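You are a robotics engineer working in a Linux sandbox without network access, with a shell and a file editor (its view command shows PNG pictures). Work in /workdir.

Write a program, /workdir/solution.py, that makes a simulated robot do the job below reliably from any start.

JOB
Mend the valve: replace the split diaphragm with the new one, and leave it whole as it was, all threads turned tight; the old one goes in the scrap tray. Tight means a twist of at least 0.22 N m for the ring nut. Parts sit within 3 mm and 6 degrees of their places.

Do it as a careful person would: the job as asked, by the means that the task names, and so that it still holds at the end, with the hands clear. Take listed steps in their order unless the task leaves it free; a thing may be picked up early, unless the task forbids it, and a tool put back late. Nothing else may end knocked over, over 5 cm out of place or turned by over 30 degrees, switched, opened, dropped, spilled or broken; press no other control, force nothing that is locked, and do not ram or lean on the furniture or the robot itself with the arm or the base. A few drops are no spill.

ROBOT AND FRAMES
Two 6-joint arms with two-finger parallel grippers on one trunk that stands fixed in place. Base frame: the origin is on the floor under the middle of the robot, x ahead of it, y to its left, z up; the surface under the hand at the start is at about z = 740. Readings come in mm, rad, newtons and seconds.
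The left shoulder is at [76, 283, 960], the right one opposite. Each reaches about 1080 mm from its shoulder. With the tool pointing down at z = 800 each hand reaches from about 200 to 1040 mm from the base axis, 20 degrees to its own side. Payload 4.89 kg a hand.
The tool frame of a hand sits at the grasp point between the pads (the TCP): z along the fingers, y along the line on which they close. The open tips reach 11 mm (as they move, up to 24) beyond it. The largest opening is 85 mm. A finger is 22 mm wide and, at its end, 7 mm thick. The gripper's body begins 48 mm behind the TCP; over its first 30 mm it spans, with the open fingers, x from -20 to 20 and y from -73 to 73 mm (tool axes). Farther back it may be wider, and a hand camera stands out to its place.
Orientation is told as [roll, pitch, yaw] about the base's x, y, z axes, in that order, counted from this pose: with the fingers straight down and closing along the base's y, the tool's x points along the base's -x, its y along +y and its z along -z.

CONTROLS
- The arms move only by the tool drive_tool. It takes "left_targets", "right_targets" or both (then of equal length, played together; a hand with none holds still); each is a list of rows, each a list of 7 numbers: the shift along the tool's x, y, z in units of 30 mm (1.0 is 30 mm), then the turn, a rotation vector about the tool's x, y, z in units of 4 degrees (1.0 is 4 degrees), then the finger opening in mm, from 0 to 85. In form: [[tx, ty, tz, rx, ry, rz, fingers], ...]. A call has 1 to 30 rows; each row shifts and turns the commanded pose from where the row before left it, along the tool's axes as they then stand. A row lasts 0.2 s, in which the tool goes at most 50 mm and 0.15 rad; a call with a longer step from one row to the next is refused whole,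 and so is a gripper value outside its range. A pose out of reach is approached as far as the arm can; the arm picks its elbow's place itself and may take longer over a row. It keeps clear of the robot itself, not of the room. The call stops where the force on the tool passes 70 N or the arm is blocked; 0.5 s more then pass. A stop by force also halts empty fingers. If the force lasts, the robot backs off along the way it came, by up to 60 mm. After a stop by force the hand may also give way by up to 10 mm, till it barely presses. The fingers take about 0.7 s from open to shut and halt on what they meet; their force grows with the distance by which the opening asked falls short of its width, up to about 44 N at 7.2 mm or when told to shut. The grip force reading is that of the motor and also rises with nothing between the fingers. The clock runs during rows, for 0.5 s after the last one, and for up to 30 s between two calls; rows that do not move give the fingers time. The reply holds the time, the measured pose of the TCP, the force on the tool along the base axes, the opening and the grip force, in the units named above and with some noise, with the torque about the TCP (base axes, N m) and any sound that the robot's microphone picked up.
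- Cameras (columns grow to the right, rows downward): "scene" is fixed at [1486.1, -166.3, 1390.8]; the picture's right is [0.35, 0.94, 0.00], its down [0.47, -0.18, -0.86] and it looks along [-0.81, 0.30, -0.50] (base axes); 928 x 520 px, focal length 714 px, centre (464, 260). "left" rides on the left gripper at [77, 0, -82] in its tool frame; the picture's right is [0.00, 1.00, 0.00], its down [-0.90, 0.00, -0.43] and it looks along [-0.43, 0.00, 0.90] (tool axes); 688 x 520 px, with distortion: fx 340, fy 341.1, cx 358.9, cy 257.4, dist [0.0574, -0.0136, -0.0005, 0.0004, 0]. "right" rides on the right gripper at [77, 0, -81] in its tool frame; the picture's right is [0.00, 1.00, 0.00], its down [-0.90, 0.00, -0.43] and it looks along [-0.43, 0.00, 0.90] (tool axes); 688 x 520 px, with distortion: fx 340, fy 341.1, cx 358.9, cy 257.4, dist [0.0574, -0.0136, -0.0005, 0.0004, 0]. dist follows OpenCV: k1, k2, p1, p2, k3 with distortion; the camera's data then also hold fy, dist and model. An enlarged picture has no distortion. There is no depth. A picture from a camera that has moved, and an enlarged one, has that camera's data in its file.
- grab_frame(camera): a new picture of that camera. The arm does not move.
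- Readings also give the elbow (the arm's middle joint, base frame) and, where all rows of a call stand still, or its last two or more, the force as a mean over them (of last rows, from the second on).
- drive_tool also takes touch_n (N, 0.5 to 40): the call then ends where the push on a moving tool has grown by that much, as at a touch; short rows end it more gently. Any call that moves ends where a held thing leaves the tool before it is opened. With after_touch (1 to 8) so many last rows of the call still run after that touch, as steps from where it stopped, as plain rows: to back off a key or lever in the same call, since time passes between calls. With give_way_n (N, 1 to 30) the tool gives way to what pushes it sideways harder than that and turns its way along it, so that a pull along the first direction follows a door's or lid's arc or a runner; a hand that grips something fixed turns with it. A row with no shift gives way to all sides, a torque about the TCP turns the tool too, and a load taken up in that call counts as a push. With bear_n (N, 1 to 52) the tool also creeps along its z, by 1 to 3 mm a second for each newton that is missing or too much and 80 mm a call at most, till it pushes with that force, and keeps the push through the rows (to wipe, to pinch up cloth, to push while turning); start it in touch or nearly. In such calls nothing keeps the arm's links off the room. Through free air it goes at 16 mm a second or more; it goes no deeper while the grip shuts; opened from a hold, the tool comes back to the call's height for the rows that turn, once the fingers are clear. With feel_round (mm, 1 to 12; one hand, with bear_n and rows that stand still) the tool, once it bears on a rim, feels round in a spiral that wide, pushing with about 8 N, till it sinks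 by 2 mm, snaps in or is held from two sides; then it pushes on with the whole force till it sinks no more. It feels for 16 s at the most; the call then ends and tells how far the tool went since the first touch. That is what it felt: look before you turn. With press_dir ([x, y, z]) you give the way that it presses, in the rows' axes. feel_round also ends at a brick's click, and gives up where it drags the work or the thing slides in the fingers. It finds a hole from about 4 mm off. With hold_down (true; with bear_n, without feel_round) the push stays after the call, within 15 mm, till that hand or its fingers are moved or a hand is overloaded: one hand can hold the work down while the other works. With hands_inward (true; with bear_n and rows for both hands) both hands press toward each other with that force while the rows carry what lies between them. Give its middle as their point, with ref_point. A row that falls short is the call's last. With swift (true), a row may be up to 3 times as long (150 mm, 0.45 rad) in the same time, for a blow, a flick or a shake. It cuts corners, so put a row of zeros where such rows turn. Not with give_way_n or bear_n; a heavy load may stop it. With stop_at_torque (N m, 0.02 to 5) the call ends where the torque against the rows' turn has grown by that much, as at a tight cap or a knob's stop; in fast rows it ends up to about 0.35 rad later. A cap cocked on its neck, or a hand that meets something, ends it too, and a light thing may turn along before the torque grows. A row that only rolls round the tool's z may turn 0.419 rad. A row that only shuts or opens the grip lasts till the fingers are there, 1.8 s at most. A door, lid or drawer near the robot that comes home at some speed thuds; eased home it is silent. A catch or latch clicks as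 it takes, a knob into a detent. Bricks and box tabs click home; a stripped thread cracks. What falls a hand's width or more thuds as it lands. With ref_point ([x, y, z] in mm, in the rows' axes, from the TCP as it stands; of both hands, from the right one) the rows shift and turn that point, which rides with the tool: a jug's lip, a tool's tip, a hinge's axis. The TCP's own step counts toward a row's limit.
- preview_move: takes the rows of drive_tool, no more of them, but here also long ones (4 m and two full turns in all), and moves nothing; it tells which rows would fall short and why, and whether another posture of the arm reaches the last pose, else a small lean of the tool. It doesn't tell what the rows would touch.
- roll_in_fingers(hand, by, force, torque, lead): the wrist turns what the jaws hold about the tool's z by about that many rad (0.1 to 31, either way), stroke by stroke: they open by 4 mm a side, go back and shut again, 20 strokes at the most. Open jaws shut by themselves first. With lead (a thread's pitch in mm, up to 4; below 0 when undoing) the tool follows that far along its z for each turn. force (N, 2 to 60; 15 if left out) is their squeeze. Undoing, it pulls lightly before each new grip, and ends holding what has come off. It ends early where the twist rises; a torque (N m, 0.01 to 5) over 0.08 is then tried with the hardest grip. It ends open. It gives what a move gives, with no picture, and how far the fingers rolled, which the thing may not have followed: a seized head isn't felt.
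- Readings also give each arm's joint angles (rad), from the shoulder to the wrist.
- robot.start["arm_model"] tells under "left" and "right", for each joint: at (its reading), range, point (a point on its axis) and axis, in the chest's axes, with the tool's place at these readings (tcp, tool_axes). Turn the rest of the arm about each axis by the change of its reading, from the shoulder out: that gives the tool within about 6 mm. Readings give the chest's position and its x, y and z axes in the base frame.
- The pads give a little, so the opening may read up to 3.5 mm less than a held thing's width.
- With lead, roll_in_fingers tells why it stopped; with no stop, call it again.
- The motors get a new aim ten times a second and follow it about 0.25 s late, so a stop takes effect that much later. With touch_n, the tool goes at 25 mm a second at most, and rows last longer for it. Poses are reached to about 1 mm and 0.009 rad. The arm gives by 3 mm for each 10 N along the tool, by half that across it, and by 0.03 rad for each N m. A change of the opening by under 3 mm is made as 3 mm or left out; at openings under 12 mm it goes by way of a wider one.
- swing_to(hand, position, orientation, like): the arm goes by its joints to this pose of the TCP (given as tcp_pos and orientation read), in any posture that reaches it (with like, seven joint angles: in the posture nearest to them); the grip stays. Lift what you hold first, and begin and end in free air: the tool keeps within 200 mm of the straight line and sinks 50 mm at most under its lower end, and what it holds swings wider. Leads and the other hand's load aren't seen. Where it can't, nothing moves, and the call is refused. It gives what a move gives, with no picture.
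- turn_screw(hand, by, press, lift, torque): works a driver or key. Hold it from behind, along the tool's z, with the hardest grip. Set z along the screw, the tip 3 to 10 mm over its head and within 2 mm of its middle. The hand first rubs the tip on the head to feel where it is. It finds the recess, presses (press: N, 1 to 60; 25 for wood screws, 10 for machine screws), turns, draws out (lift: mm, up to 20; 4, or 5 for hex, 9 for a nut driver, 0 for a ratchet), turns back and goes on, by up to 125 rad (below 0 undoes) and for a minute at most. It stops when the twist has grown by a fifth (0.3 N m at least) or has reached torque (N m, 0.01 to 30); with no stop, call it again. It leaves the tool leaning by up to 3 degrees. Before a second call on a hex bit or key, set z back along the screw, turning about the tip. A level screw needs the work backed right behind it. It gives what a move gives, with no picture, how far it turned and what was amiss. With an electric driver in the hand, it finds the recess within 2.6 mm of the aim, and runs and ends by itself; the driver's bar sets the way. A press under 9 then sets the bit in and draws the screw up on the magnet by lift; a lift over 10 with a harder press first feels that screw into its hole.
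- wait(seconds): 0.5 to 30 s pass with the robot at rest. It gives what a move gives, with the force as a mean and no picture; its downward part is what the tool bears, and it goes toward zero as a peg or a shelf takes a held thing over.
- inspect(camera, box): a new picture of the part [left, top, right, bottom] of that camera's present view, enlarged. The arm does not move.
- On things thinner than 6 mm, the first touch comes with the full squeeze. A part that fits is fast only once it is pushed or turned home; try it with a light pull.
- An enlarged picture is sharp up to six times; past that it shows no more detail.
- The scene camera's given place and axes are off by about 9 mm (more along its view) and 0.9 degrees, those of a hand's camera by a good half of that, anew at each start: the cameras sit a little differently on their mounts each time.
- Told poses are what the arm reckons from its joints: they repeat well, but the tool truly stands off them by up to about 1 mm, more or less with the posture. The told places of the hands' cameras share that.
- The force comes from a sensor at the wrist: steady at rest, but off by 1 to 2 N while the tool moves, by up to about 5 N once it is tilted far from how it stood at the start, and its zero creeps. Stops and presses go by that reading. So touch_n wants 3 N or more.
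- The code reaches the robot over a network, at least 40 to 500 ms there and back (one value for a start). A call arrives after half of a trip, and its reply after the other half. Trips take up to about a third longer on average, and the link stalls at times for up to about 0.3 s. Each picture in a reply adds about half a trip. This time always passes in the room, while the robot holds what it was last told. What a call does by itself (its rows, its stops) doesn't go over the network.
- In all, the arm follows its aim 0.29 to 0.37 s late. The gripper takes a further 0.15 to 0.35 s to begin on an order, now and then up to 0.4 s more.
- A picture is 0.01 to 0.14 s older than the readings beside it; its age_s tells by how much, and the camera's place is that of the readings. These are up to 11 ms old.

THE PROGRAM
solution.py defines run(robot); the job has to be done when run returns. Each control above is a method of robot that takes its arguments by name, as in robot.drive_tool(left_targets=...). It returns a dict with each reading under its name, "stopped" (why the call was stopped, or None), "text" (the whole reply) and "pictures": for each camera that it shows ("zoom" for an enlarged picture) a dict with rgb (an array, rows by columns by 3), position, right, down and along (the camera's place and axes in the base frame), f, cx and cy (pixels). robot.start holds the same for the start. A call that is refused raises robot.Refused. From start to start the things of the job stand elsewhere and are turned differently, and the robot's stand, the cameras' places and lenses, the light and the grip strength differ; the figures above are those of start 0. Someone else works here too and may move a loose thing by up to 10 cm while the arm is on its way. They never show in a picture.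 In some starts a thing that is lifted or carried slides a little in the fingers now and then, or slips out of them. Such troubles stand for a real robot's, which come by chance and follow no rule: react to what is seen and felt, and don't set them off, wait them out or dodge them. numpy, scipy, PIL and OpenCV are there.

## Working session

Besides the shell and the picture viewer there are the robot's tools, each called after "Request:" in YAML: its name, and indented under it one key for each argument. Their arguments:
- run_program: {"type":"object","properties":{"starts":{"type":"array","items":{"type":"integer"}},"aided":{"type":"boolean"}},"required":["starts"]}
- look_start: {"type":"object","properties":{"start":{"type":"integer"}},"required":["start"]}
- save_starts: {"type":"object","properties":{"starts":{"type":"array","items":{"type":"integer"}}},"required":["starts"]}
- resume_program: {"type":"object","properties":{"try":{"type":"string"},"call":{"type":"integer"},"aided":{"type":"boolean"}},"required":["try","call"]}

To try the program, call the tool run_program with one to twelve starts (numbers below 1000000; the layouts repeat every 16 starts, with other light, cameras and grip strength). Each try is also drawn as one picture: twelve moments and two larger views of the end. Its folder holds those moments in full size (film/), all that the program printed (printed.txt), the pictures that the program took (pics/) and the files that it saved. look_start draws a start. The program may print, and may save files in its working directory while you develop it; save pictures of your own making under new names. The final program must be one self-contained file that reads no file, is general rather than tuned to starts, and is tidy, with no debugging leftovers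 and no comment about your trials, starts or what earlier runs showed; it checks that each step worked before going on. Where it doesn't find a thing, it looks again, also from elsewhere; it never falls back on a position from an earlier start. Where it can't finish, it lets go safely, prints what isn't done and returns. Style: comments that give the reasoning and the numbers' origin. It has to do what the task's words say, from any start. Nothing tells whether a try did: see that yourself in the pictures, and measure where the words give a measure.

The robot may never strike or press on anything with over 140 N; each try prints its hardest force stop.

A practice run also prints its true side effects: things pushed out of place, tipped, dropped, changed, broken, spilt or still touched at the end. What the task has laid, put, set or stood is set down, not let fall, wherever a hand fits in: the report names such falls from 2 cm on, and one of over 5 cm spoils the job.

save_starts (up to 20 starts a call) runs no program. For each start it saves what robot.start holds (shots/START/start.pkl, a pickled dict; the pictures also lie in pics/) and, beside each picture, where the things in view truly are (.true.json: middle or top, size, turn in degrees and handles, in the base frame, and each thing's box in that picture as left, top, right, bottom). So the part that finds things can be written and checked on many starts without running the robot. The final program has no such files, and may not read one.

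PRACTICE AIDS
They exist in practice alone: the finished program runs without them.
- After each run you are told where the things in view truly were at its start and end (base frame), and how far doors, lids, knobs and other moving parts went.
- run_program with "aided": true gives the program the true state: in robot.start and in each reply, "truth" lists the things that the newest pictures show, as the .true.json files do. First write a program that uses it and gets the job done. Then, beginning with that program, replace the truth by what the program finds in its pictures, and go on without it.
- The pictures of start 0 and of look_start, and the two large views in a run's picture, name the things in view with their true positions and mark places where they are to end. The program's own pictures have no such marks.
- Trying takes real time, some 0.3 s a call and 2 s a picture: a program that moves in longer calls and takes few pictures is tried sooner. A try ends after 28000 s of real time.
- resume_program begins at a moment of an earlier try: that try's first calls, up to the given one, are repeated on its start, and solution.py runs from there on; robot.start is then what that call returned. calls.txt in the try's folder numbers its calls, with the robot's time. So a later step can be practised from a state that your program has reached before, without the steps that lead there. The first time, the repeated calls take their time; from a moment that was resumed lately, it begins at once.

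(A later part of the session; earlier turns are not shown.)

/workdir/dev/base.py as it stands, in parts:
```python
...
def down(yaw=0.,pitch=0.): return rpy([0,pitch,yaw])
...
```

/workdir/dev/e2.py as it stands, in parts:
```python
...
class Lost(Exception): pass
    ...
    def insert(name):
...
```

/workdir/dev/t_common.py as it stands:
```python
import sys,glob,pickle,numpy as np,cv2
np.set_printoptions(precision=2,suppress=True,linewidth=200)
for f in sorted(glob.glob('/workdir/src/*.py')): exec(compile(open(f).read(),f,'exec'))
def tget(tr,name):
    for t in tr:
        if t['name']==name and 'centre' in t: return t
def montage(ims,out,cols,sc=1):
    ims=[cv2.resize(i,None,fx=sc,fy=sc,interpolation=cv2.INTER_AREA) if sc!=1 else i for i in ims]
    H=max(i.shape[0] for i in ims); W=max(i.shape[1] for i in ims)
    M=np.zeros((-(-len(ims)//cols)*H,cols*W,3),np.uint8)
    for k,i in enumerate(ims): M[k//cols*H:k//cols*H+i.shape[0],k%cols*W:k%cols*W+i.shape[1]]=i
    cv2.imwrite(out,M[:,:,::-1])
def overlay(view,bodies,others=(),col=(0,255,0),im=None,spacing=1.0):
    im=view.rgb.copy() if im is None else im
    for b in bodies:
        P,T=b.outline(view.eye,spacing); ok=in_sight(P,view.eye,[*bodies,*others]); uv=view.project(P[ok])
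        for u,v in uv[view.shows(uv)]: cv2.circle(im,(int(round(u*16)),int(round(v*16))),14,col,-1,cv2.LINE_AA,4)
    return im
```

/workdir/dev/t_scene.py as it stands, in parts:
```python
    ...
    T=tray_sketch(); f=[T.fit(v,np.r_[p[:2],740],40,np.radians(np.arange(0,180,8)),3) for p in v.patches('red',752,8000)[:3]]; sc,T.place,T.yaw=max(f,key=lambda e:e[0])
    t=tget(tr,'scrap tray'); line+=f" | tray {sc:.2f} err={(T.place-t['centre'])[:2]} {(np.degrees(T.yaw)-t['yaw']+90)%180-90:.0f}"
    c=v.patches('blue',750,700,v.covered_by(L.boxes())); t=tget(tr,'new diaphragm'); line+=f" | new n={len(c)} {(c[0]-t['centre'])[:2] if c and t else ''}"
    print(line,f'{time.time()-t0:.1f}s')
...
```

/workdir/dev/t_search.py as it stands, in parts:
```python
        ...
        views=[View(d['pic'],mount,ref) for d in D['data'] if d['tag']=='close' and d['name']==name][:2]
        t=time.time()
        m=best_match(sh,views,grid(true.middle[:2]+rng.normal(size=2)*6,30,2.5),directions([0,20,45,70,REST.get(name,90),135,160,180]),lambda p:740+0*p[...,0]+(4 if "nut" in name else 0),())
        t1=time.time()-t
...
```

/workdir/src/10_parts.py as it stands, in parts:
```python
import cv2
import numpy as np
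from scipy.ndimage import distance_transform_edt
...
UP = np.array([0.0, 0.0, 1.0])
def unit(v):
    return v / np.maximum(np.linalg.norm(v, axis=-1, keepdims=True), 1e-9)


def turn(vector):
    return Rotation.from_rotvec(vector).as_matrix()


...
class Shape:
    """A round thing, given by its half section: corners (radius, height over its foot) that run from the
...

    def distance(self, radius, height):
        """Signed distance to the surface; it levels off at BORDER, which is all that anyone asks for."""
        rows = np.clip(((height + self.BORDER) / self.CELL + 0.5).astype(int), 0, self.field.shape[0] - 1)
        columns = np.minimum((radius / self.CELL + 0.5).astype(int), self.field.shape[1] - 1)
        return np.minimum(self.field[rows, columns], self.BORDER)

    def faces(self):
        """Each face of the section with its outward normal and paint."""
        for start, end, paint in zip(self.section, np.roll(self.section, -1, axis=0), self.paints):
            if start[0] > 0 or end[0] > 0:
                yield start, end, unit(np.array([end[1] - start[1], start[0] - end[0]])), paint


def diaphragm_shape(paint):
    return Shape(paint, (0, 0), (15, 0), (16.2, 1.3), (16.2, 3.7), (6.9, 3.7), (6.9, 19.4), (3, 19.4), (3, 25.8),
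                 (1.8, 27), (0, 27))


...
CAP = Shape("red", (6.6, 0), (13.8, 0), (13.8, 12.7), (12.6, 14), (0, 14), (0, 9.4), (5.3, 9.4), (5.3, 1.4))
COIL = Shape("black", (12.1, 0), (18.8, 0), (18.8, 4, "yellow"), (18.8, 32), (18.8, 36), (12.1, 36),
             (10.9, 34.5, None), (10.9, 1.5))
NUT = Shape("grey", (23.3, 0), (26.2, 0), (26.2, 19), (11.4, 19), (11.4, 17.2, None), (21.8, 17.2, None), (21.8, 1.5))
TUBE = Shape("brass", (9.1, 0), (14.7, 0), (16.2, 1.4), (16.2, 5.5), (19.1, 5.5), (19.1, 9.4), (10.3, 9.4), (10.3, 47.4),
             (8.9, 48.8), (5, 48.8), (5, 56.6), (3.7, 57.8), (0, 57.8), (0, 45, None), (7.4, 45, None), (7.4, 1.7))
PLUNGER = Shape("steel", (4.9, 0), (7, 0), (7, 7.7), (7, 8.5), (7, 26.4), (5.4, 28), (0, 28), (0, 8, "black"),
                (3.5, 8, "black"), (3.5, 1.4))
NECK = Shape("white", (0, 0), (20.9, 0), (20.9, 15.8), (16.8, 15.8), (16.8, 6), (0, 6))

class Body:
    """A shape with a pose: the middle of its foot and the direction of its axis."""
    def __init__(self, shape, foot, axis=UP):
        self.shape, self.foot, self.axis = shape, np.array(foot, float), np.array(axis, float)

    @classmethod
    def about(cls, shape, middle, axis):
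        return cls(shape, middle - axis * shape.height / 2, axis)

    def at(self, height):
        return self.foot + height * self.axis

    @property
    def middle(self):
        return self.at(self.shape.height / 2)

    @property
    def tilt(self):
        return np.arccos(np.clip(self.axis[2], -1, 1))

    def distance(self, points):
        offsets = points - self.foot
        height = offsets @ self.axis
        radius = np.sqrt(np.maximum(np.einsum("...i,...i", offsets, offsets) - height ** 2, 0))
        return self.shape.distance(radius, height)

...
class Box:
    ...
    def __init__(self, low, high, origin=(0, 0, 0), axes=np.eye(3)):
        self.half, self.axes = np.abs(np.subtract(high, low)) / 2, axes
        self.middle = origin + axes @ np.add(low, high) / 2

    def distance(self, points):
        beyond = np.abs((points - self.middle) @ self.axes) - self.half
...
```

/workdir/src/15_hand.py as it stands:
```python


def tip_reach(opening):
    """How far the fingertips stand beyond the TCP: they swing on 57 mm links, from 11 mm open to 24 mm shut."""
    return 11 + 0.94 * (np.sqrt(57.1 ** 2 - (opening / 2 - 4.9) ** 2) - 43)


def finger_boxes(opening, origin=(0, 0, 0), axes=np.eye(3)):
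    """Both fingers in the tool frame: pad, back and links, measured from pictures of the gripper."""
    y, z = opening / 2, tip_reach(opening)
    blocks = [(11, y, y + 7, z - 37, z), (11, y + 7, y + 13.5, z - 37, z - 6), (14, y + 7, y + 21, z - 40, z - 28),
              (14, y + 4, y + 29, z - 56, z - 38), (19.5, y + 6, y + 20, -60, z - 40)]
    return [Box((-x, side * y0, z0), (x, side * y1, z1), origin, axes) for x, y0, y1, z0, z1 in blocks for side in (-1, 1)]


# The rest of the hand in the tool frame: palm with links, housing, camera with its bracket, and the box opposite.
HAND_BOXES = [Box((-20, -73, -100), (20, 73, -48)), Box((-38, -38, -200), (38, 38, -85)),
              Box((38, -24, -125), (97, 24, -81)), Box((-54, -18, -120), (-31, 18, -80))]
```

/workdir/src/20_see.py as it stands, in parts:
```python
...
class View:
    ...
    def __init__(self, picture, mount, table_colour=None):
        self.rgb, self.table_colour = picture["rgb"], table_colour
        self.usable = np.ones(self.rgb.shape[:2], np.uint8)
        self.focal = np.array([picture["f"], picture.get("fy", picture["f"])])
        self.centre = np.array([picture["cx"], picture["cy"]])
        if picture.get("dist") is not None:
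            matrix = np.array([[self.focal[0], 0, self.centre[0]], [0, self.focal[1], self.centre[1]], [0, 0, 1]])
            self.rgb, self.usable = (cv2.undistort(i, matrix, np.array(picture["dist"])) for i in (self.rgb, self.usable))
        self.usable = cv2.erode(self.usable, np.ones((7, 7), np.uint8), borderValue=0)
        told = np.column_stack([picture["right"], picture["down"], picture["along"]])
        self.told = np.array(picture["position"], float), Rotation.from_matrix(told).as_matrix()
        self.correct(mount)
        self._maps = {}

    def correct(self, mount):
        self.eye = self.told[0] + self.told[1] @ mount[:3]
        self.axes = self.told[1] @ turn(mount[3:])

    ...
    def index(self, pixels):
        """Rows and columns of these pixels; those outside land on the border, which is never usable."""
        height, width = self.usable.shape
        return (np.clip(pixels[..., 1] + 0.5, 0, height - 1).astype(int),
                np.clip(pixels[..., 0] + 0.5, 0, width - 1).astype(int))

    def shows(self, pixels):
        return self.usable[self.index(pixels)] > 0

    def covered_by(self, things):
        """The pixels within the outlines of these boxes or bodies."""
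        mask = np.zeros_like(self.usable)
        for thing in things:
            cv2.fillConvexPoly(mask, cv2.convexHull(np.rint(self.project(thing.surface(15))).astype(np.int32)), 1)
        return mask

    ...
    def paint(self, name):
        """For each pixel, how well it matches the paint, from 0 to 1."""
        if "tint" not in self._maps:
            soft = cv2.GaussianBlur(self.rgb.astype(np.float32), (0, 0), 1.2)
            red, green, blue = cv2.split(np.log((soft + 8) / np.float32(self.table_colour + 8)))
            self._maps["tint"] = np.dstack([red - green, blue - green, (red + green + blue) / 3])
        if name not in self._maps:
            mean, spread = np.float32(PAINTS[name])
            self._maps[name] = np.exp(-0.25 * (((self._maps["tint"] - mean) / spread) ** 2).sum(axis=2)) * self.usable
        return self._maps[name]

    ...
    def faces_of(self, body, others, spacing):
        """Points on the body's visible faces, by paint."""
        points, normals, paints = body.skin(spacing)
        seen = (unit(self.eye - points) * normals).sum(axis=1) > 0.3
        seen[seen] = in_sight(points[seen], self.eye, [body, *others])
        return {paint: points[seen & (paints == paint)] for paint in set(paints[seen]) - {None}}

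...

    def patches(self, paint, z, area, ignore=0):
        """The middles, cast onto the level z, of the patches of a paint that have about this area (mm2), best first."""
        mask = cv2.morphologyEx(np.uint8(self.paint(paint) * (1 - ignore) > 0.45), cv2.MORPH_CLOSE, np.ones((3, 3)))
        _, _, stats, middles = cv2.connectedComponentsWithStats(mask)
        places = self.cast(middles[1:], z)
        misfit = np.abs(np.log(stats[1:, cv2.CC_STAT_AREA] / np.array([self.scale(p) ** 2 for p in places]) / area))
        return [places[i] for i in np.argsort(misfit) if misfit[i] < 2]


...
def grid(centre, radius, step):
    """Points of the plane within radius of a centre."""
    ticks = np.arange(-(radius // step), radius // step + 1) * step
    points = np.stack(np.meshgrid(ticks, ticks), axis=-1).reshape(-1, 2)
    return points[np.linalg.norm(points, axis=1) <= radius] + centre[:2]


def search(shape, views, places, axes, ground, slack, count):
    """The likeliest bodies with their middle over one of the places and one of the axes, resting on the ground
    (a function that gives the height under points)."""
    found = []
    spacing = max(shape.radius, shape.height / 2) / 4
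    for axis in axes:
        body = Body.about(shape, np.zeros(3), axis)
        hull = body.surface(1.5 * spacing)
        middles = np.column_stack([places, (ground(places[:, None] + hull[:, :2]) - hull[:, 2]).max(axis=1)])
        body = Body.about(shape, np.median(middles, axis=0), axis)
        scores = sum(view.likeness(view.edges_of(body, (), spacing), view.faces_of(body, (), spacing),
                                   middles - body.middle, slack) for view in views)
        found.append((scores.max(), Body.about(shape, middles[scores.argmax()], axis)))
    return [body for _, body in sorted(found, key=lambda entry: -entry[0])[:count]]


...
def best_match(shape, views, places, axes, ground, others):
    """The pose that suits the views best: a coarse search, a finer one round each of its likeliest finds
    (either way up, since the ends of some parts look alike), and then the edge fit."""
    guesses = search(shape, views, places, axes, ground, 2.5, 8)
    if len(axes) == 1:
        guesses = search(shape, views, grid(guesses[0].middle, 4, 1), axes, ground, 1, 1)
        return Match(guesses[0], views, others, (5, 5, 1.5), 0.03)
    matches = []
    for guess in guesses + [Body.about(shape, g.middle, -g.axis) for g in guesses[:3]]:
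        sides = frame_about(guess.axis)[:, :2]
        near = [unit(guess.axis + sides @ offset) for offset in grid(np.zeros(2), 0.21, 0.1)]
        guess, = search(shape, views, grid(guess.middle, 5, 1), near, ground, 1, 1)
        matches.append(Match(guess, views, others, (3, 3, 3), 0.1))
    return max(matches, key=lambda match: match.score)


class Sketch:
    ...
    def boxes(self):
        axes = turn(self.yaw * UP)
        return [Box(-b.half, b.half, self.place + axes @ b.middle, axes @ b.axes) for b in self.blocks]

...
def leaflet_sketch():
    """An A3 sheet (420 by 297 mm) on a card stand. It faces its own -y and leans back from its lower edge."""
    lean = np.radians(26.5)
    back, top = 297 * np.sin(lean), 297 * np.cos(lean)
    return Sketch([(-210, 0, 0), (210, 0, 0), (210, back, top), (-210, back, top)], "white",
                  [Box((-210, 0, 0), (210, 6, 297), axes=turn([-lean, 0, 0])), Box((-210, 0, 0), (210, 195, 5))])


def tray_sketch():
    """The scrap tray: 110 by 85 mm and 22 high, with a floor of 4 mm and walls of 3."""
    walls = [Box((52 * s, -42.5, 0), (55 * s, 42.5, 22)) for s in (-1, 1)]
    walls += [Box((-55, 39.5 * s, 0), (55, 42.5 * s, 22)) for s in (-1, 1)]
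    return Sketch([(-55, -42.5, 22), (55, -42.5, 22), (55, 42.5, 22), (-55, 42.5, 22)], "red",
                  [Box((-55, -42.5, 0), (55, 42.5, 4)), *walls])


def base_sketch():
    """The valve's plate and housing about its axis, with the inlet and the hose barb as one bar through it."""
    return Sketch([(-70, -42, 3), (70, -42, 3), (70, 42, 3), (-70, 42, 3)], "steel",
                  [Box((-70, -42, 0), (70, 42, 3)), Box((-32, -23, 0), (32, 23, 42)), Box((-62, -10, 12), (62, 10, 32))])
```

View /workdir/my/m.png

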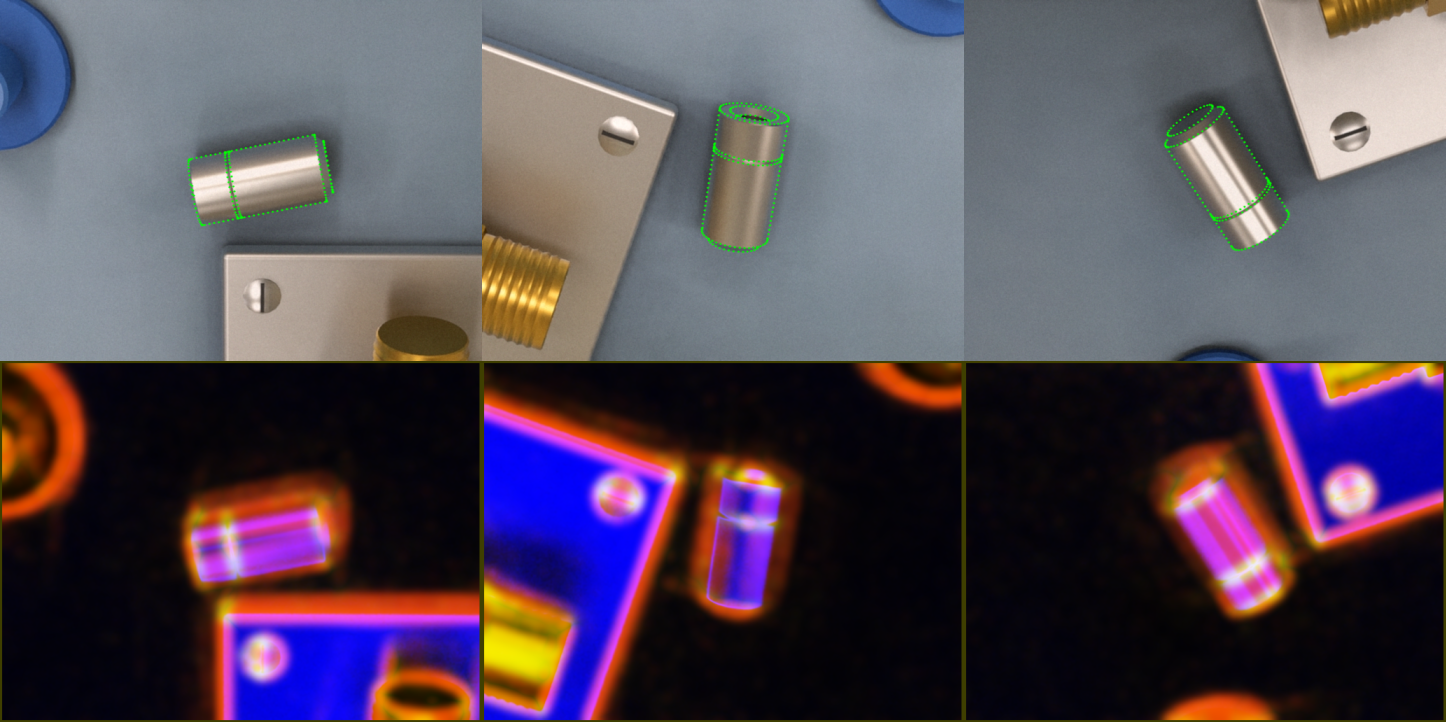

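```bash
cd /workdir; python - <<'E'
s=open('/workdir/src/20_see.py').read()
s=s.replace('''        self.correct(mount)
        self._maps = {}
''','''        self.correct(mount)
        self.known = np.zeros_like(self.usable)
        self._maps = {}
''')
s=s.replace('''        """For each pixel, how well it matches the paint, from 0 to 1."""''','''        """For each pixel, how well it matches the paint, from 0 to 1; half of that where a known thing shows."""''')
s=s.replace('''            self._maps[name] = np.exp(-0.25 * (((self._maps["tint"] - mean) / spread) ** 2).sum(axis=2)) * self.usable
''','''            match = np.exp(-0.25 * (((self._maps["tint"] - mean) / spread) ** 2).sum(axis=2))
            self._maps[name] = match * self.usable / (1 + self.known)
''')
s=s.replace("sum(axis=1) > 0.3\n","sum(axis=1) > 0.45\n")
s=s.replace('''        found.append((scores.max(), Body.about(shape, middles[scores.argmax()], axis)))
''','''        for _ in range(min(count, 3)):
            best = scores.argmax()
            found.append((scores[best], Body.about(shape, middles[best], axis)))
            scores[np.linalg.norm(places - places[best], axis=1) < 3 * slack] = 0
''')
s=s.replace("ground, 2.5, 8)","ground, 2.5, 14)")
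s=s.replace('''    def patches(self, paint, z, area, ignore=0):''','''    def patches(self, paint, z, area):''').replace("self.paint(paint) * (1 - ignore) > 0.45","self.paint(paint) > 0.5")
open('/workdir/src/20_see.py','w').write(s)
s=open('/workdir/dev/t_search.py').read()
s=s.replace("        t=time.time()\n","        t=time.time(); B=base_sketch(); B.place=np.r_[V,740]\n        for v in views: v.known=v.covered_by(B.boxes())\n")
open('/workdir/dev/t_search.py','w').write(s)
s=open('/workdir/dev/t_scene.py').read()
s=s.replace("t=tget(tr,'scrap tray');","t=tget(tr,'scrap tray') or dict(centre=T.place,yaw=0);").replace("c=v.patches('blue',750,700,v.covered_by(L.boxes()))","v.known=v.covered_by(L.boxes()); v._maps={}; c=v.patches('blue',750,700)")
open('/workdir/dev/t_scene.py','w').write(s)
E
python dev/t_search.py | grep -E 'plunger|cap'; python dev/t_scene.py | tail -8
```

```text
10 retaining cap    d=0.1 a=0 sup=0.88 col=0.81 sc=188 n=1  t=2.8 2.8
10 plunger          d=0.8 a=0 sup=0.63 col=0.77 sc=66 n=1  t=2.4 2.4
15 retaining cap    d=0.1 a=1 sup=0.85 col=0.87 sc=190 n=1  t=2.8 2.8
15 plunger          d=0.1 a=2 sup=0.57 col=0.69 sc=58 n=1  t=2.6 2.6
 8 [107. 120. 134.] valve err=[-8.29  2.41] sup=0.70 col=0.69 sc=184 next=-12 | leaf 1.27 err=[  -3.05  -78.21 -133.  ] -1.0 | tray 1.40 err=[ 2.33 -0.92] -3 | new n=1 [ 4.15 -2.46] 1.1s
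 9 [121. 139. 160.] valve err=[14.11 -1.46] sup=0.77 col=0.66 sc=198 next=198 | leaf 1.31 err=[   2.87  -82.96 -133.  ] 2.2 | tray 1.49 err=[0. 0.] 0 | new n=1 [ 4.3  -3.29] 1.1s
10 [ 97. 117. 142.] valve err=[12.25 -4.07] sup=0.76 col=0.73 sc=216 next=215 | leaf 1.32 err=[   3.7  -83.6 -133. ] 0.0 | tray 1.42 err=[-2.51  1.04] -3 | new n=1 [3.22 0.06] 1.1s
11 [115. 142. 164.] valve err=[-14.01  18.57] sup=0.73 col=0.76 sc=213 next=5 | leaf 1.43 err=[  -0.4  -91.7 -133. ] -1.0 | tray 1.45 err=[ 6.6  -0.92] -1 | new n=1 [5.8  0.13] 1.1s
12 [120. 133. 148.] valve err=[-0.13  6.72] sup=0.73 col=0.70 sc=199 next=4 | leaf 1.28 err=[  -3.9   -79.94 -133.  ] 0.2 | tray 1.42 err=[ 2.06 -2.88] -2 | new n=1 [ 4.97 -2.03] 1.1s
13 [111. 135. 164.] valve err=[  8.3  -20.59] sup=0.78 col=0.71 sc=223 next=146 | leaf 1.32 err=[  -4.53  -80.41 -133.  ] 1.0 | tray 1.50 err=[0. 0.] -23 | new n=1 [ 4.94 -2.27] 1.1s
14 [123. 143. 170.] valve err=[15.75 -7.27] sup=0.74 col=0.73 sc=211 next=-4 | leaf 1.36 | tray 1.43 err=[2.27 0.01] 1 | new n=2 [ 3.58 -3.9 ] 1.1s
15 [144. 149. 161.] valve err=[  4.25 -14.88] sup=0.72 col=0.67 sc=186 next=-1 | leaf 1.40 | tray 1.48 err=[2.31 0.39] 1 | new n=1 [ 5.67 -0.52] 1.0s
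```

View /workdir/my/m.png

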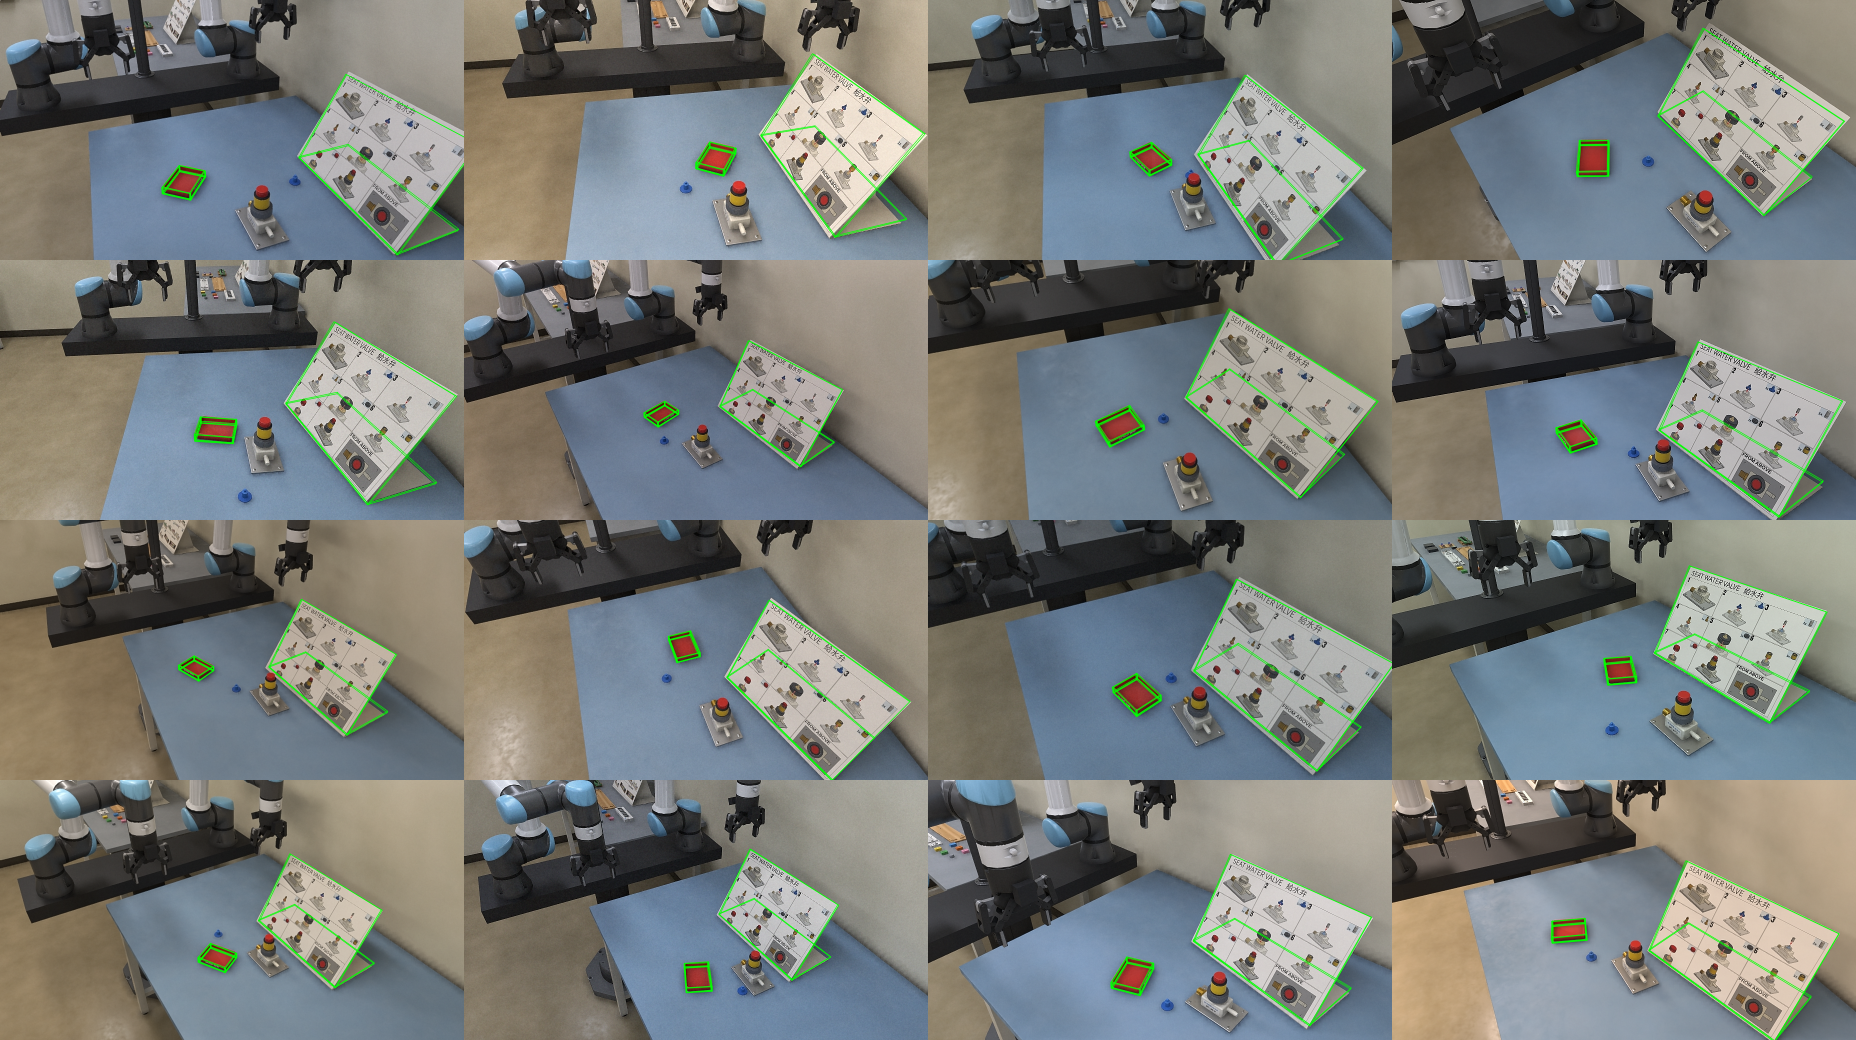

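```bash
cd /workdir
python - <<'E'
s=open('/workdir/src/10_parts.py').read()
a=s.index('    def distance(self, radius, height):'); b=s.index('    def faces(self):')
s=s[:a]+'''    def distance(self, radius, height):
        """Signed distance to the surface: from the table near the shape, and straight on from the table's border."""
        rows, columns = (height + self.BORDER) / self.CELL, radius / self.CELL
        row, column = np.clip(rows, 0, self.field.shape[0] - 1), np.minimum(columns, self.field.shape[1] - 1)
        beyond = np.hypot(rows - row, columns - column) * self.CELL
        return self.field[(row + 0.5).astype(int), (column + 0.5).astype(int)] + beyond

'''+s[b:]
s=s.replace('''        self.shape, self.foot, self.axis = shape, np.array(foot, float), np.array(axis, float)
''','''        self.shape, self.foot, self.axis = shape, np.array(foot, float), np.array(axis, float)
        self.middle = self.at(shape.height / 2)
        self.tilt = np.arccos(np.clip(self.axis[2], -1, 1))
        self.top = self.middle[2] + abs(self.axis[2]) * shape.height / 2 + np.sin(self.tilt) * shape.radius
''')
a=s.index('    @property\n    def middle'); b=s.index('    def distance(self, points):')
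s=s[:a]+'''    def moved(self, axes, shift):
        return Body(self.shape, axes @ self.foot + shift, axes @ self.axis)

'''+s[b:]
s=s.replace('''        self.middle = origin + axes @ np.add(low, high) / 2
''','''        self.middle = origin + axes @ np.add(low, high) / 2
        self.top = self.middle[2] + np.abs(axes[2]) @ self.half
''')
s=s.replace('''NECK = Shape(''','''STACK = Shape("grey", (0, 0), (26.2, 0), (26.2, 19), (18.8, 19, "black"), (18.8, 23, "yellow"), (18.8, 51, "black"),
              (18.8, 55, "black"), (13.8, 55, "red"), (13.8, 67.7, "red"), (12.6, 69, "red"), (0, 69))  # nut, coil and cap
NECK = Shape(''')
s=s.replace("import cv2\n","from functools import lru_cache\n\nimport cv2\n")
open('/workdir/src/10_parts.py','w').write(s)
s=open('/workdir/src/20_see.py').read()
s=s.replace('''        hull = body.surface(1.5 * spacing)
        middles = np.column_stack([places, (ground(places[:, None] + hull[:, :2]) - hull[:, 2]).max(axis=1)])
''','''        hull = body.surface(1.5 * spacing)
        under = hull[:, :2] - 2 * unit(hull[:, :2])  # 2 mm slimmer, or what lies against a wall would land on top of it
        middles = np.column_stack([places, (ground(places[:, None] + under) - hull[:, 2]).max(axis=1)])
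''')
open('/workdir/src/20_see.py','w').write(s)
E
cat >> src/15_hand.py <<'E'


@lru_cache(maxsize=None)
def hand_points(opening):
    """Points all over the hand in the tool frame, densest on the fingers."""
    return np.vstack([box.surface(6) for box in finger_boxes(opening)] + [box.surface(14) for box in HAND_BOXES])
E
cat > src/30_arm.py <<'E'


class Setback(Exception):
    """A step didn't work out. The job looks again and carries on from what it then sees."""


class Slipped(Setback):
    pass


def make_pose(place, yaw=0.0, lean=0.0):
    """A pose of the tool: place of the TCP, yaw, and lean about the line on which the fingers close, which stays
    level. A lean above zero lifts the camera."""
    return np.array([*place, yaw, lean], float)


def raised(pose, by):
    return pose + [0, 0, by, 0, 0]


def tool_axes(pose):
    (cy, cl), (sy, sl) = np.cos(pose[3:]), np.sin(pose[3:])
    return np.array([[-cy * cl, -sy, -cy * sl], [-sy * cl, cy, -sy * sl], [sl, 0, -cl]])


def wrapped(angle):
    return (angle + np.pi) % (2 * np.pi) - np.pi


def steps_between(start, end, shift, twist):
    """Poses from start (left out) to end, at most shift mm and twist rad apart."""
    count = max(np.linalg.norm(end[:3] - start[:3]) / shift, np.linalg.norm(end[3:] - start[3:]) / twist)
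    return list(np.linspace(start, end, int(np.ceil(count - 0.05)) + 1)[1:])


class Links:
    """Where the arm's links are for a pose of the tool, in closed form, with the lengths from its model."""

    RADIUS = 48  # of the wrist's housings, which are thicker than the forearm

    def __init__(self, start, side):
        model, chest = start["arm_model"][side], np.array(start["chest position"])
        point, axis, tcp = np.array(model["point"]) + chest, np.array(model["axis"]), np.array(model["tcp"]) + chest
        wrist = point[5] + ((point[6] - point[5]) @ axis[5]) * axis[5]
        self.shoulder = point[0]
        self.upper, self.fore = (np.linalg.norm(np.cross(point[b] - point[a], axis[1])) for a, b in ((1, 3), (3, 4)))
        self.aside = (point[0] - wrist) @ axis[1]
        self.wrist, self.tool = np.linalg.norm(wrist - point[5]), np.linalg.norm(tcp - wrist)
        self.roll_range = model["range"][6][1]

    def facing(self, pose):
        x, y, _ = pose[:3] - self.tool * tool_axes(pose)[:, 2] - self.shoulder
        return np.arctan2(y, x) + np.arcsin(np.clip(self.aside / np.hypot(x, y), -1, 1))

    def points(self, pose):
        """Points along the forearm and the wrist, or None where the pose is out of reach."""
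        facing, (_, across, along) = self.facing(pose), tool_axes(pose).T
        normal = np.array([-np.sin(facing), np.cos(facing), 0])
        link = unit(np.cross(along, normal))
        roll = np.arctan2(-across @ link, across @ np.cross(link, along))
        wrist = pose[:3] - self.tool * along
        knuckle = wrist - self.wrist * link
        end = knuckle + self.aside * normal
        span = np.linalg.norm(end - self.shoulder)
        # 6 mm short of the stretched arm, where it still follows well, and 0.15 rad short of the wrist's stop.
        if not 250 < span < self.upper + self.fore - 6 or max(abs(roll), abs(pose[3] - facing)) > self.roll_range - 0.15:
            return None
        way = (end - self.shoulder) / span
        out = (self.upper ** 2 - self.fore ** 2 + span ** 2) / (2 * span)
        elbow = self.shoulder + out * way + np.sqrt(self.upper ** 2 - out ** 2) * np.cross(way, normal)
        corners = [elbow, end, end + 20 * normal, knuckle, wrist, wrist - 15 * along, wrist + 60 * along]
        return np.vstack([np.linspace(a, b, 8) for a, b in zip(corners, corners[1:])])

    def reaches(self, pose):
        return self.points(pose) is not None


class Arm:
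    """Turns poses into the rows of drive_tool. Rows are steps from the commanded pose, which the robot doesn't tell,
    so the arm reckons it (aim) and takes the measured pose for it wherever the two are known to agree."""

    def __init__(self, robot, side):
        self.robot, self.side, self.links = robot, side, Links(robot.start, side)
        self.opening, self.load = 85.0, None  # load: the held body in the tool frame
        self.read(robot.start, sync=True)

    def read(self, reply, sync=False):
        self.text, self.stopped = reply["text"], reply["stopped"]
        self.place = np.array(reply[self.side + "_tcp_pos"], float)
        self.axes = Rotation.from_euler("xyz", reply[self.side + "_orientation"]).as_matrix() @ np.diag([-1, 1, -1])
        self.width = reply[self.side + "_grip_width"]
        # A pose out of reach isn't reported as a stop, but it leaves the command where the hand is.
        self.astray = not sync and np.linalg.norm(self.place - self.aim[0]) > 5
        if sync or self.stopped or self.astray:
            self.aim = self.place, self.axes
        if self.load is not None and (self.width < 2 or "left the tool" in (self.stopped or "")):
            self.load = None
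            raise Slipped("it slipped out of the fingers")

    @property
    def pose(self):
        place, axes = self.aim
        pose = make_pose(place, np.arctan2(-axes[0, 1], axes[1, 1]), np.arctan2(axes[2, 0], -axes[2, 2]))
        facing = self.links.facing(pose)
        pose[3] = facing + wrapped(pose[3] - facing)
        return pose

    def held(self):
        return self.load.moved(self.axes, self.place)

    def drive(self, poses, **options):
        """One row for each pose. Tells whether all of them ran."""
        for first in range(0, len(poses), 30):
            rows = []
            for pose in poses[first:first + 30]:
                (place, axes), self.aim = self.aim, (pose[:3], tool_axes(pose))
                twist = Rotation.from_matrix(axes.T @ self.aim[1]).as_rotvec(degrees=True)
                rows.append([float(v) for v in (*(pose[:3] - place) @ axes / 30, *twist / 4, self.opening)])
            self.read(self.robot.drive_tool(**{self.side + "_targets": rows}, **options))
            if self.stopped or self.astray:
                return False
        return True

    def move(self, *path):
        """Through free air; gently with a load. The arm only corrects errors of over a millimetre, so the last 3 mm
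        are two short rows downward, after which it stands within half a millimetre of its command."""
        shift, twist = (40, 0.13) if self.load is None else (16, 0.09)
        poses, goal = [self.pose], path[-1]
        for pose in [*path[:-1], raised(goal, 3)]:
            poses += steps_between(poses[-1], pose, shift, twist)
        if not self.drive(poses[1:] + [raised(goal, 1.5), goal, goal]):
            raise Setback("the hand was stopped on its way")
        self.aim = self.place, self.axes

    def settle(self, pose):
        """Corrects what is left of the way to a pose that has to be met closely."""
        for _ in range(3):
            if np.linalg.norm(self.place[:2] - pose[:2]) > 0.3 or np.abs(self.pose - pose)[3:].max() > 0.004:
                self.move(pose)

    def feel_to(self, goal, force, row=1.5):
        """Goes toward the goal until it meets this force. Tells whether it did. A stop takes 0.25 s, so the length
        of a row sets how far the force overshoots: by about 4 N for each mm."""
        return not self.drive(steps_between(self.pose, goal, row, 0.05) + [goal], touch_n=force)

    def touch_down(self, goal, force, row=1.5):
        """As feel_to, but since the force reading wanders, a touch counts only if it comes again at the same place."""
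        last = None
        while self.feel_to(goal, force, row):
            if last is not None and last - self.place[2] < 0.7:
                return True
            last = self.place[2]
        return False

    def set_fingers(self, opening):
        self.opening = float(min(opening, 85))
        if opening > 0:
            self.load = None
        self.read(self.robot.drive_tool(**{self.side + "_targets": [[0] * 6 + [self.opening]] * 2}))

    def roll(self, **options):
        """Turns what is between the fingers, stroke by stroke. Tells why that ended, if not for want of strokes."""
        self.load = None
        self.read(self.robot.roll_in_fingers(hand=self.side, force=30, **options), sync=True)
        return self.stopped or ""
E
cat > src/40_bench.py <<'E'


class Part:
    """seat: height of its foot over the table when it is on the valve. band: the cylinder that the fingers take,
    as (from, to, diameter). tips: how far over its foot the fingertips come, so that they clear what it sits on.
    lying: its tilt when it lies on its side. rights: a tilt from which it surely drops back onto its foot, a third
    of its tipping angle. area: how much of its paint shows from above (mm2). Tilts are in degrees."""

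    def __init__(self, name, shape, seat, band, tips, lying, rights, area):
        self.name, self.shape, self.seat, self.band, self.tips = name, shape, seat, band, tips
        self.lying, self.rights, self.area = lying, rights, area
        self.width = band[2]
        self.body = None  # where it was last seen or put; None while that isn't known
        self.lead = None  # where to start looking for it


VALVE_HEIGHT = 115  # of the cap's top over the table; this and the heights below are measured from pictures
NECK_FOOT = 42
SLIDE = 15  # room left under a carried part, which may slide down in the fingers
YAWS = np.radians([0, -30, 30, -60, 60, -90, 90, -120, 120, -150, 150, -180])
LEANS = np.radians(np.arange(-45, 56, 5))  # beyond these the camera or the box opposite it meets the table


def around(angle):
    """An angle and those half a turn and a whole turn from it; the wrist's range decides between them."""
    return sorted(angle + np.pi * np.arange(-2, 3), key=abs)[:3]


class Bench:
    """What is known of the things on the table, and the grips, places and paths that follow from it."""

    def __init__(self, links):
        self.links = links
        self.table = 740.0  # as the task tells it, until the hand has felt the valve's height
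        self.outline = None
        self.base, self.tray, self.leaflet = base_sketch(), tray_sketch(), leaflet_sketch()
        self.old = Part("split diaphragm", diaphragm_shape("brown"), 48, (4, 19.4, 13.8), 11.5, 120, 22, 650)
        self.new = Part("new diaphragm", diaphragm_shape("blue"), 48, (4, 19.4, 13.8), 11.5, 120, 22, 650)
        self.plunger = Part("plunger", PLUNGER, 67.5, (0, 26.4, 14), 4, 90, 8, 250)
        self.tube = Part("guide tube", TUBE, 52, (10, 47.4, 20.6), 16, 103, 11, 1100)
        self.nut = Part("ring nut", NUT, 46, (0, 19, 52.6), 2, 90, 22, 1900)
        self.coil = Part("coil", COIL, 65, (0, 36, 37.6), 8, 90, 15, 650)
        self.cap = Part("cap", CAP, 101, (0, 12.7, 27.8), 2, 90, 21, 600)
        self.order = [self.new, self.plunger, self.tube, self.nut, self.coil, self.cap]  # as on the leaflet
        self.parts = [self.old, *self.order]
        self.stack = [self.old, *self.order[1:]]  # what sits on the valve, from the bottom up
        self.clutter = []  # places where something stood that no part accounts for

    def on_axis(self, height):
        return np.array([*self.base.place[:2], self.table + height])

    def set_valve(self, place, table):
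        self.table = table
        self.base.place = np.array([*place[:2], table])
        for part in self.stack:
            part.body = Body(part.shape, self.on_axis(part.seat))

    def bodies(self, skip=None):
        known = [part.body for part in self.parts if part.body is not None and part is not skip]
        return [Body(NECK, self.on_axis(NECK_FOOT)), *known]

    def things(self, skip=None):
        """All that stands on the table, each with how unsure its place is (mm)."""
        things = [(thing, 0) for thing in self.bodies(skip) + self.base.boxes() + self.clutter]
        for sketch, doubt in ((self.tray, 1), (self.leaflet, 4)):
            things += [(box, doubt) for box in sketch.boxes()] if sketch.place is not None else []
        return things

    def inside_table(self, place):
        return cv2.pointPolygonTest(self.outline, (float(place[0]), float(place[1])), True)

    def stands(self, part):
        return part.body is not None and part.body.tilt < 0.1 and abs(part.body.foot[2] - self.table) < 2

    def in_tray(self, part):
        if part.body is None or self.tray.place is None:
            return False
        x, y, z = (part.body.middle - self.tray.place) @ turn(self.tray.yaw * UP)
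        return abs(x) < 42 and abs(y) < 30 and z < 20

    def relief(self, centre, radius, skip):
        """A function that gives the height of whatever is topmost under points near the centre."""
        cell = 1.5
        size = int(2 * radius / cell) + 1
        heights = np.full((size, size), self.table, np.float32)

        def cells(points):
            return tuple(np.clip((points[..., i] - centre[i] + radius) / cell, 0, size - 1).astype(int) for i in (0, 1))

        for thing, _ in self.things(skip):
            if thing not in self.clutter and thing.distance(np.array([*centre[:2], thing.middle[2]])) < 1.5 * radius:
                points = thing.surface(1)
                points = points[np.abs(points[:, :2] - centre[:2]).max(axis=1) < radius]
                np.maximum.at(heights, cells(points), points[:, 2])
        return lambda points: heights[cells(points)]

    def clear(self, poses, points, things, room):
        """Whether the arm reaches these poses with its links and these points of the tool frame clear of things."""
        for pose in poses:
            links = self.links.points(pose)
            if links is None:
                return False
            world = pose[:3] + points @ tool_axes(pose).T
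            world = world[np.argsort(world[:, 2])]
            if world[0, 2] < self.table + room:
                return False
            for thing, doubt in things:
                low = world[:np.searchsorted(world[:, 2], thing.top + room + doubt)]
                if len(low) and thing.distance(low).min() < room + doubt:
                    return False
                if links[:, 2].min() < thing.top + 80 and thing.distance(links).min() < Links.RADIUS + 10 + doubt:
                    return False
        return True

    def route(self, start, goal, opening, load):
        """Up, over and down, as low as there is room, since a part that slips then has the least way to fall."""
        points, things = hand_points(opening), self.things()
        if load is not None:
            points = np.vstack([points, load.surface(5), load.surface(5) + [0, 0, SLIDE]])

        def lifted(pose, level):
            pose = raised(pose, level - pose[2])
            while pose[2] > self.table and not self.links.reaches(raised(pose, 3)):
                pose = raised(pose, -5)
            return pose

        middle = (start + goal) / 2
        inward = unit(self.links.shoulder[:2] - middle[:2])
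        ways = [(0, 0), 120 * inward, (-inward[1] * 120, inward[0] * 120), 200 * (inward + [-inward[1], inward[0]])]
        for way in ways:
            for level in max(start[2], goal[2]) + np.array([0, 12, 25, 40, 60, 85, 115, 150, 200]):
                path = [lifted(pose, level) for pose in (start, middle + [*way, 0, 0, 0], goal)]
                poses = sum((steps_between(a, b, 12, 0.12) for a, b in zip(path, path[1:])), [])
                if (self.clear(poses, points, things, 6)
                        and self.clear(steps_between(path[-1], goal, 12, 1), points, things, 1)):
                    return [*path, goal]
        raise Setback("the hand has no free way there")

    def viewpoint(self, target, yaw, heights):
        """A pose from which the camera sees the target past everything else, or None."""
        things = self.things()
        for back in (0, 40, 80, 120):
            for height in heights:
                pose = make_pose(target + [-back * np.cos(yaw), -back * np.sin(yaw), height], yaw)
                sight = np.linspace(target + 20 * UP, pose[:3] + tool_axes(pose) @ CAMERA, 30)[3:]
                hiding = [thing for thing, _ in things if thing.distance(target) > 25]
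                if (self.links.reaches(raised(pose, 10)) and self.clear([pose], hand_points(85), things, 12)
                        and all(thing.distance(sight).min() > 5 for thing in hiding)):
                    return pose
        return None

    def can_grip(self, part, pose, opening):
        """Whether the open hand gets down to this pose, and then shuts on the part's band alone."""
        things = self.things()
        return (self.clear([pose], hand_points(part.width + 3), things, 0.8)
                and self.clear([raised(pose, up) for up in (0, 8, 16, 26, 40)], hand_points(opening), things, 1))

    def straight_grip(self, part):
        """A pose and an opening with which the tool's z runs along the part's axis, or None."""
        body = part.body
        heading = np.arctan2(body.axis[1], body.axis[0])
        if body.tilt < 0.06:
            angles = [(yaw, 0) for yaw in YAWS]
        else:
            angles = [(yaw, body.tilt * np.cos(yaw - heading)) for yaw in around(heading) if body.tilt < 0.7]
        for opening in (part.width + 14, part.width + 7):
            for yaw, lean in angles:
                pose = make_pose(body.at(part.tips + tip_reach(part.width)), yaw, lean)
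                if self.can_grip(part, pose, opening):
                    return pose, opening
        return None

    def slanted_grip(self, part):
        """For a part that lies or is hard to get at: a pose, an opening, and the lean at which to set it down.
        The hand takes it leaning one way and puts it down leaning the other, which turns it by up to 100 degrees.
        Best is to stand it up; else to lay it on its side for a second go; else just to move it into the open."""
        body = part.body
        aims = [(0, 0), (part.rights / 2, 0.3), (part.rights, 0.6), (part.lying, 3)]
        options = []
        for yaw in YAWS if np.sin(body.tilt) < 0.06 else around(np.arctan2(body.axis[1], body.axis[0])):
            tilt = np.arctan2(body.axis[:2] @ [np.cos(yaw), np.sin(yaw)], body.axis[2])
            turns = [(wrapped(side * np.radians(aim) - tilt), cost) for aim, cost in aims for side in {-1, 1}]
            options += [(cost + max(abs(lean), abs(lean + by)) + 0.02 * abs(yaw), yaw, lean, lean + by)
                        for by, cost in {*turns, (0, 6)} for lean in LEANS if LEANS[0] <= lean + by <= LEANS[-1]]
        for _, yaw, lean, last_lean in sorted(options):
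            for pose in self.pad_places(part, yaw, lean, last_lean):
                for opening in (2 * part.shape.radius + 14, part.width + 7):
                    if self.can_grip(part, pose, opening):
                        return pose, opening, last_lean
        raise Setback(f"there is no room to take hold of the {part.name}")

    def pad_places(self, part, yaw, lean, last_lean):
        """A few poses in which the pads cover enough of the part's band and stay off the table, both as they take
        it and as they put it down."""
        axes, last_axes = tool_axes(make_pose(UP, yaw, lean)), tool_axes(make_pose(UP, yaw, last_lean))
        tip, hand = tip_reach(part.width), hand_points(part.width)
        middle = part.body.at(sum(part.band[:2]) / 2)
        load = part.body.moved(axes.T, -middle @ axes)
        offsets = np.insert(grid(np.array([0, tip - 8]), 22, 1.5), 1, 0, axis=1)  # of the band's middle from the TCP
        band = offsets[:, None] + np.array([load.at(h) for h in np.arange(part.band[0] + 0.5, part.band[1])])
        covered = ((np.abs(band[..., 0]) < 11) & (band[..., 2] < tip) & (band[..., 2] > tip - 37)).sum(axis=1)
        gap = np.minimum(middle[2] - offsets @ axes[2] + (hand @ axes[2]).min() - self.table,
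                         (hand @ last_axes[2]).min() - offsets @ last_axes[2] - (load.surface(3) @ last_axes[2]).min())
        merit = np.where((covered >= 7) & (gap > 1.3), np.minimum(covered, 14) + 1.5 * np.minimum(gap, 4), 0.0)
        poses = []
        while merit.max() > 0 and len(poses) < 5:
            best = offsets[merit.argmax()]
            poses.append(make_pose(middle - axes @ best, yaw, lean))
            merit[np.linalg.norm(offsets - best, axis=1) < 3] = 0
        return poses

    def resting_pose(self, load, spots, lean, yaw, opening):
        """A pose in which the held body rests on one of the spots, with room to let go and to come back for it."""
        things, surface = self.things(), load.surface(3)
        for spot in spots:
            for other in sorted(YAWS, key=lambda other: abs(other - yaw)):
                axes = tool_axes(make_pose(UP, other, lean))
                pose = make_pose(spot - [*(axes @ load.middle)[:2], (surface @ axes[2]).min()], other, lean)
                if (self.links.reaches(raised(make_pose(spot + 15 * unit(spot - self.links.shoulder)), 130))
                        and self.clear([raised(pose, up) for up in (7, 20, 40, 70)], hand_points(opening), things, 7)):
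                    return pose
        raise Setback("there is no free place to put it down")

    def free_spots(self, part, near, gap):
        """Places on the table at least gap mm from everything and well in from its edge, the nearest first."""
        spots = grid(near, 420, 10)
        spots = np.column_stack([spots, np.full(len(spots), self.table)])
        for thing, doubt in self.things():
            spots = spots[thing.distance(spots + 3 * UP) > part.shape.radius + gap + 3 * doubt]
        spots = spots[np.argsort(np.linalg.norm(spots - near, axis=1))]
        return (spot for spot in spots if self.inside_table(spot) > 90)
E
sed -i 's/^# The rest of the hand in the tool frame/CAMERA = np.array([77.0, 0.0, -82.0])  # in the tool frame, as the task tells it\n# The rest of the hand in the tool frame/' src/15_hand.py
```

```text
(no output)
```

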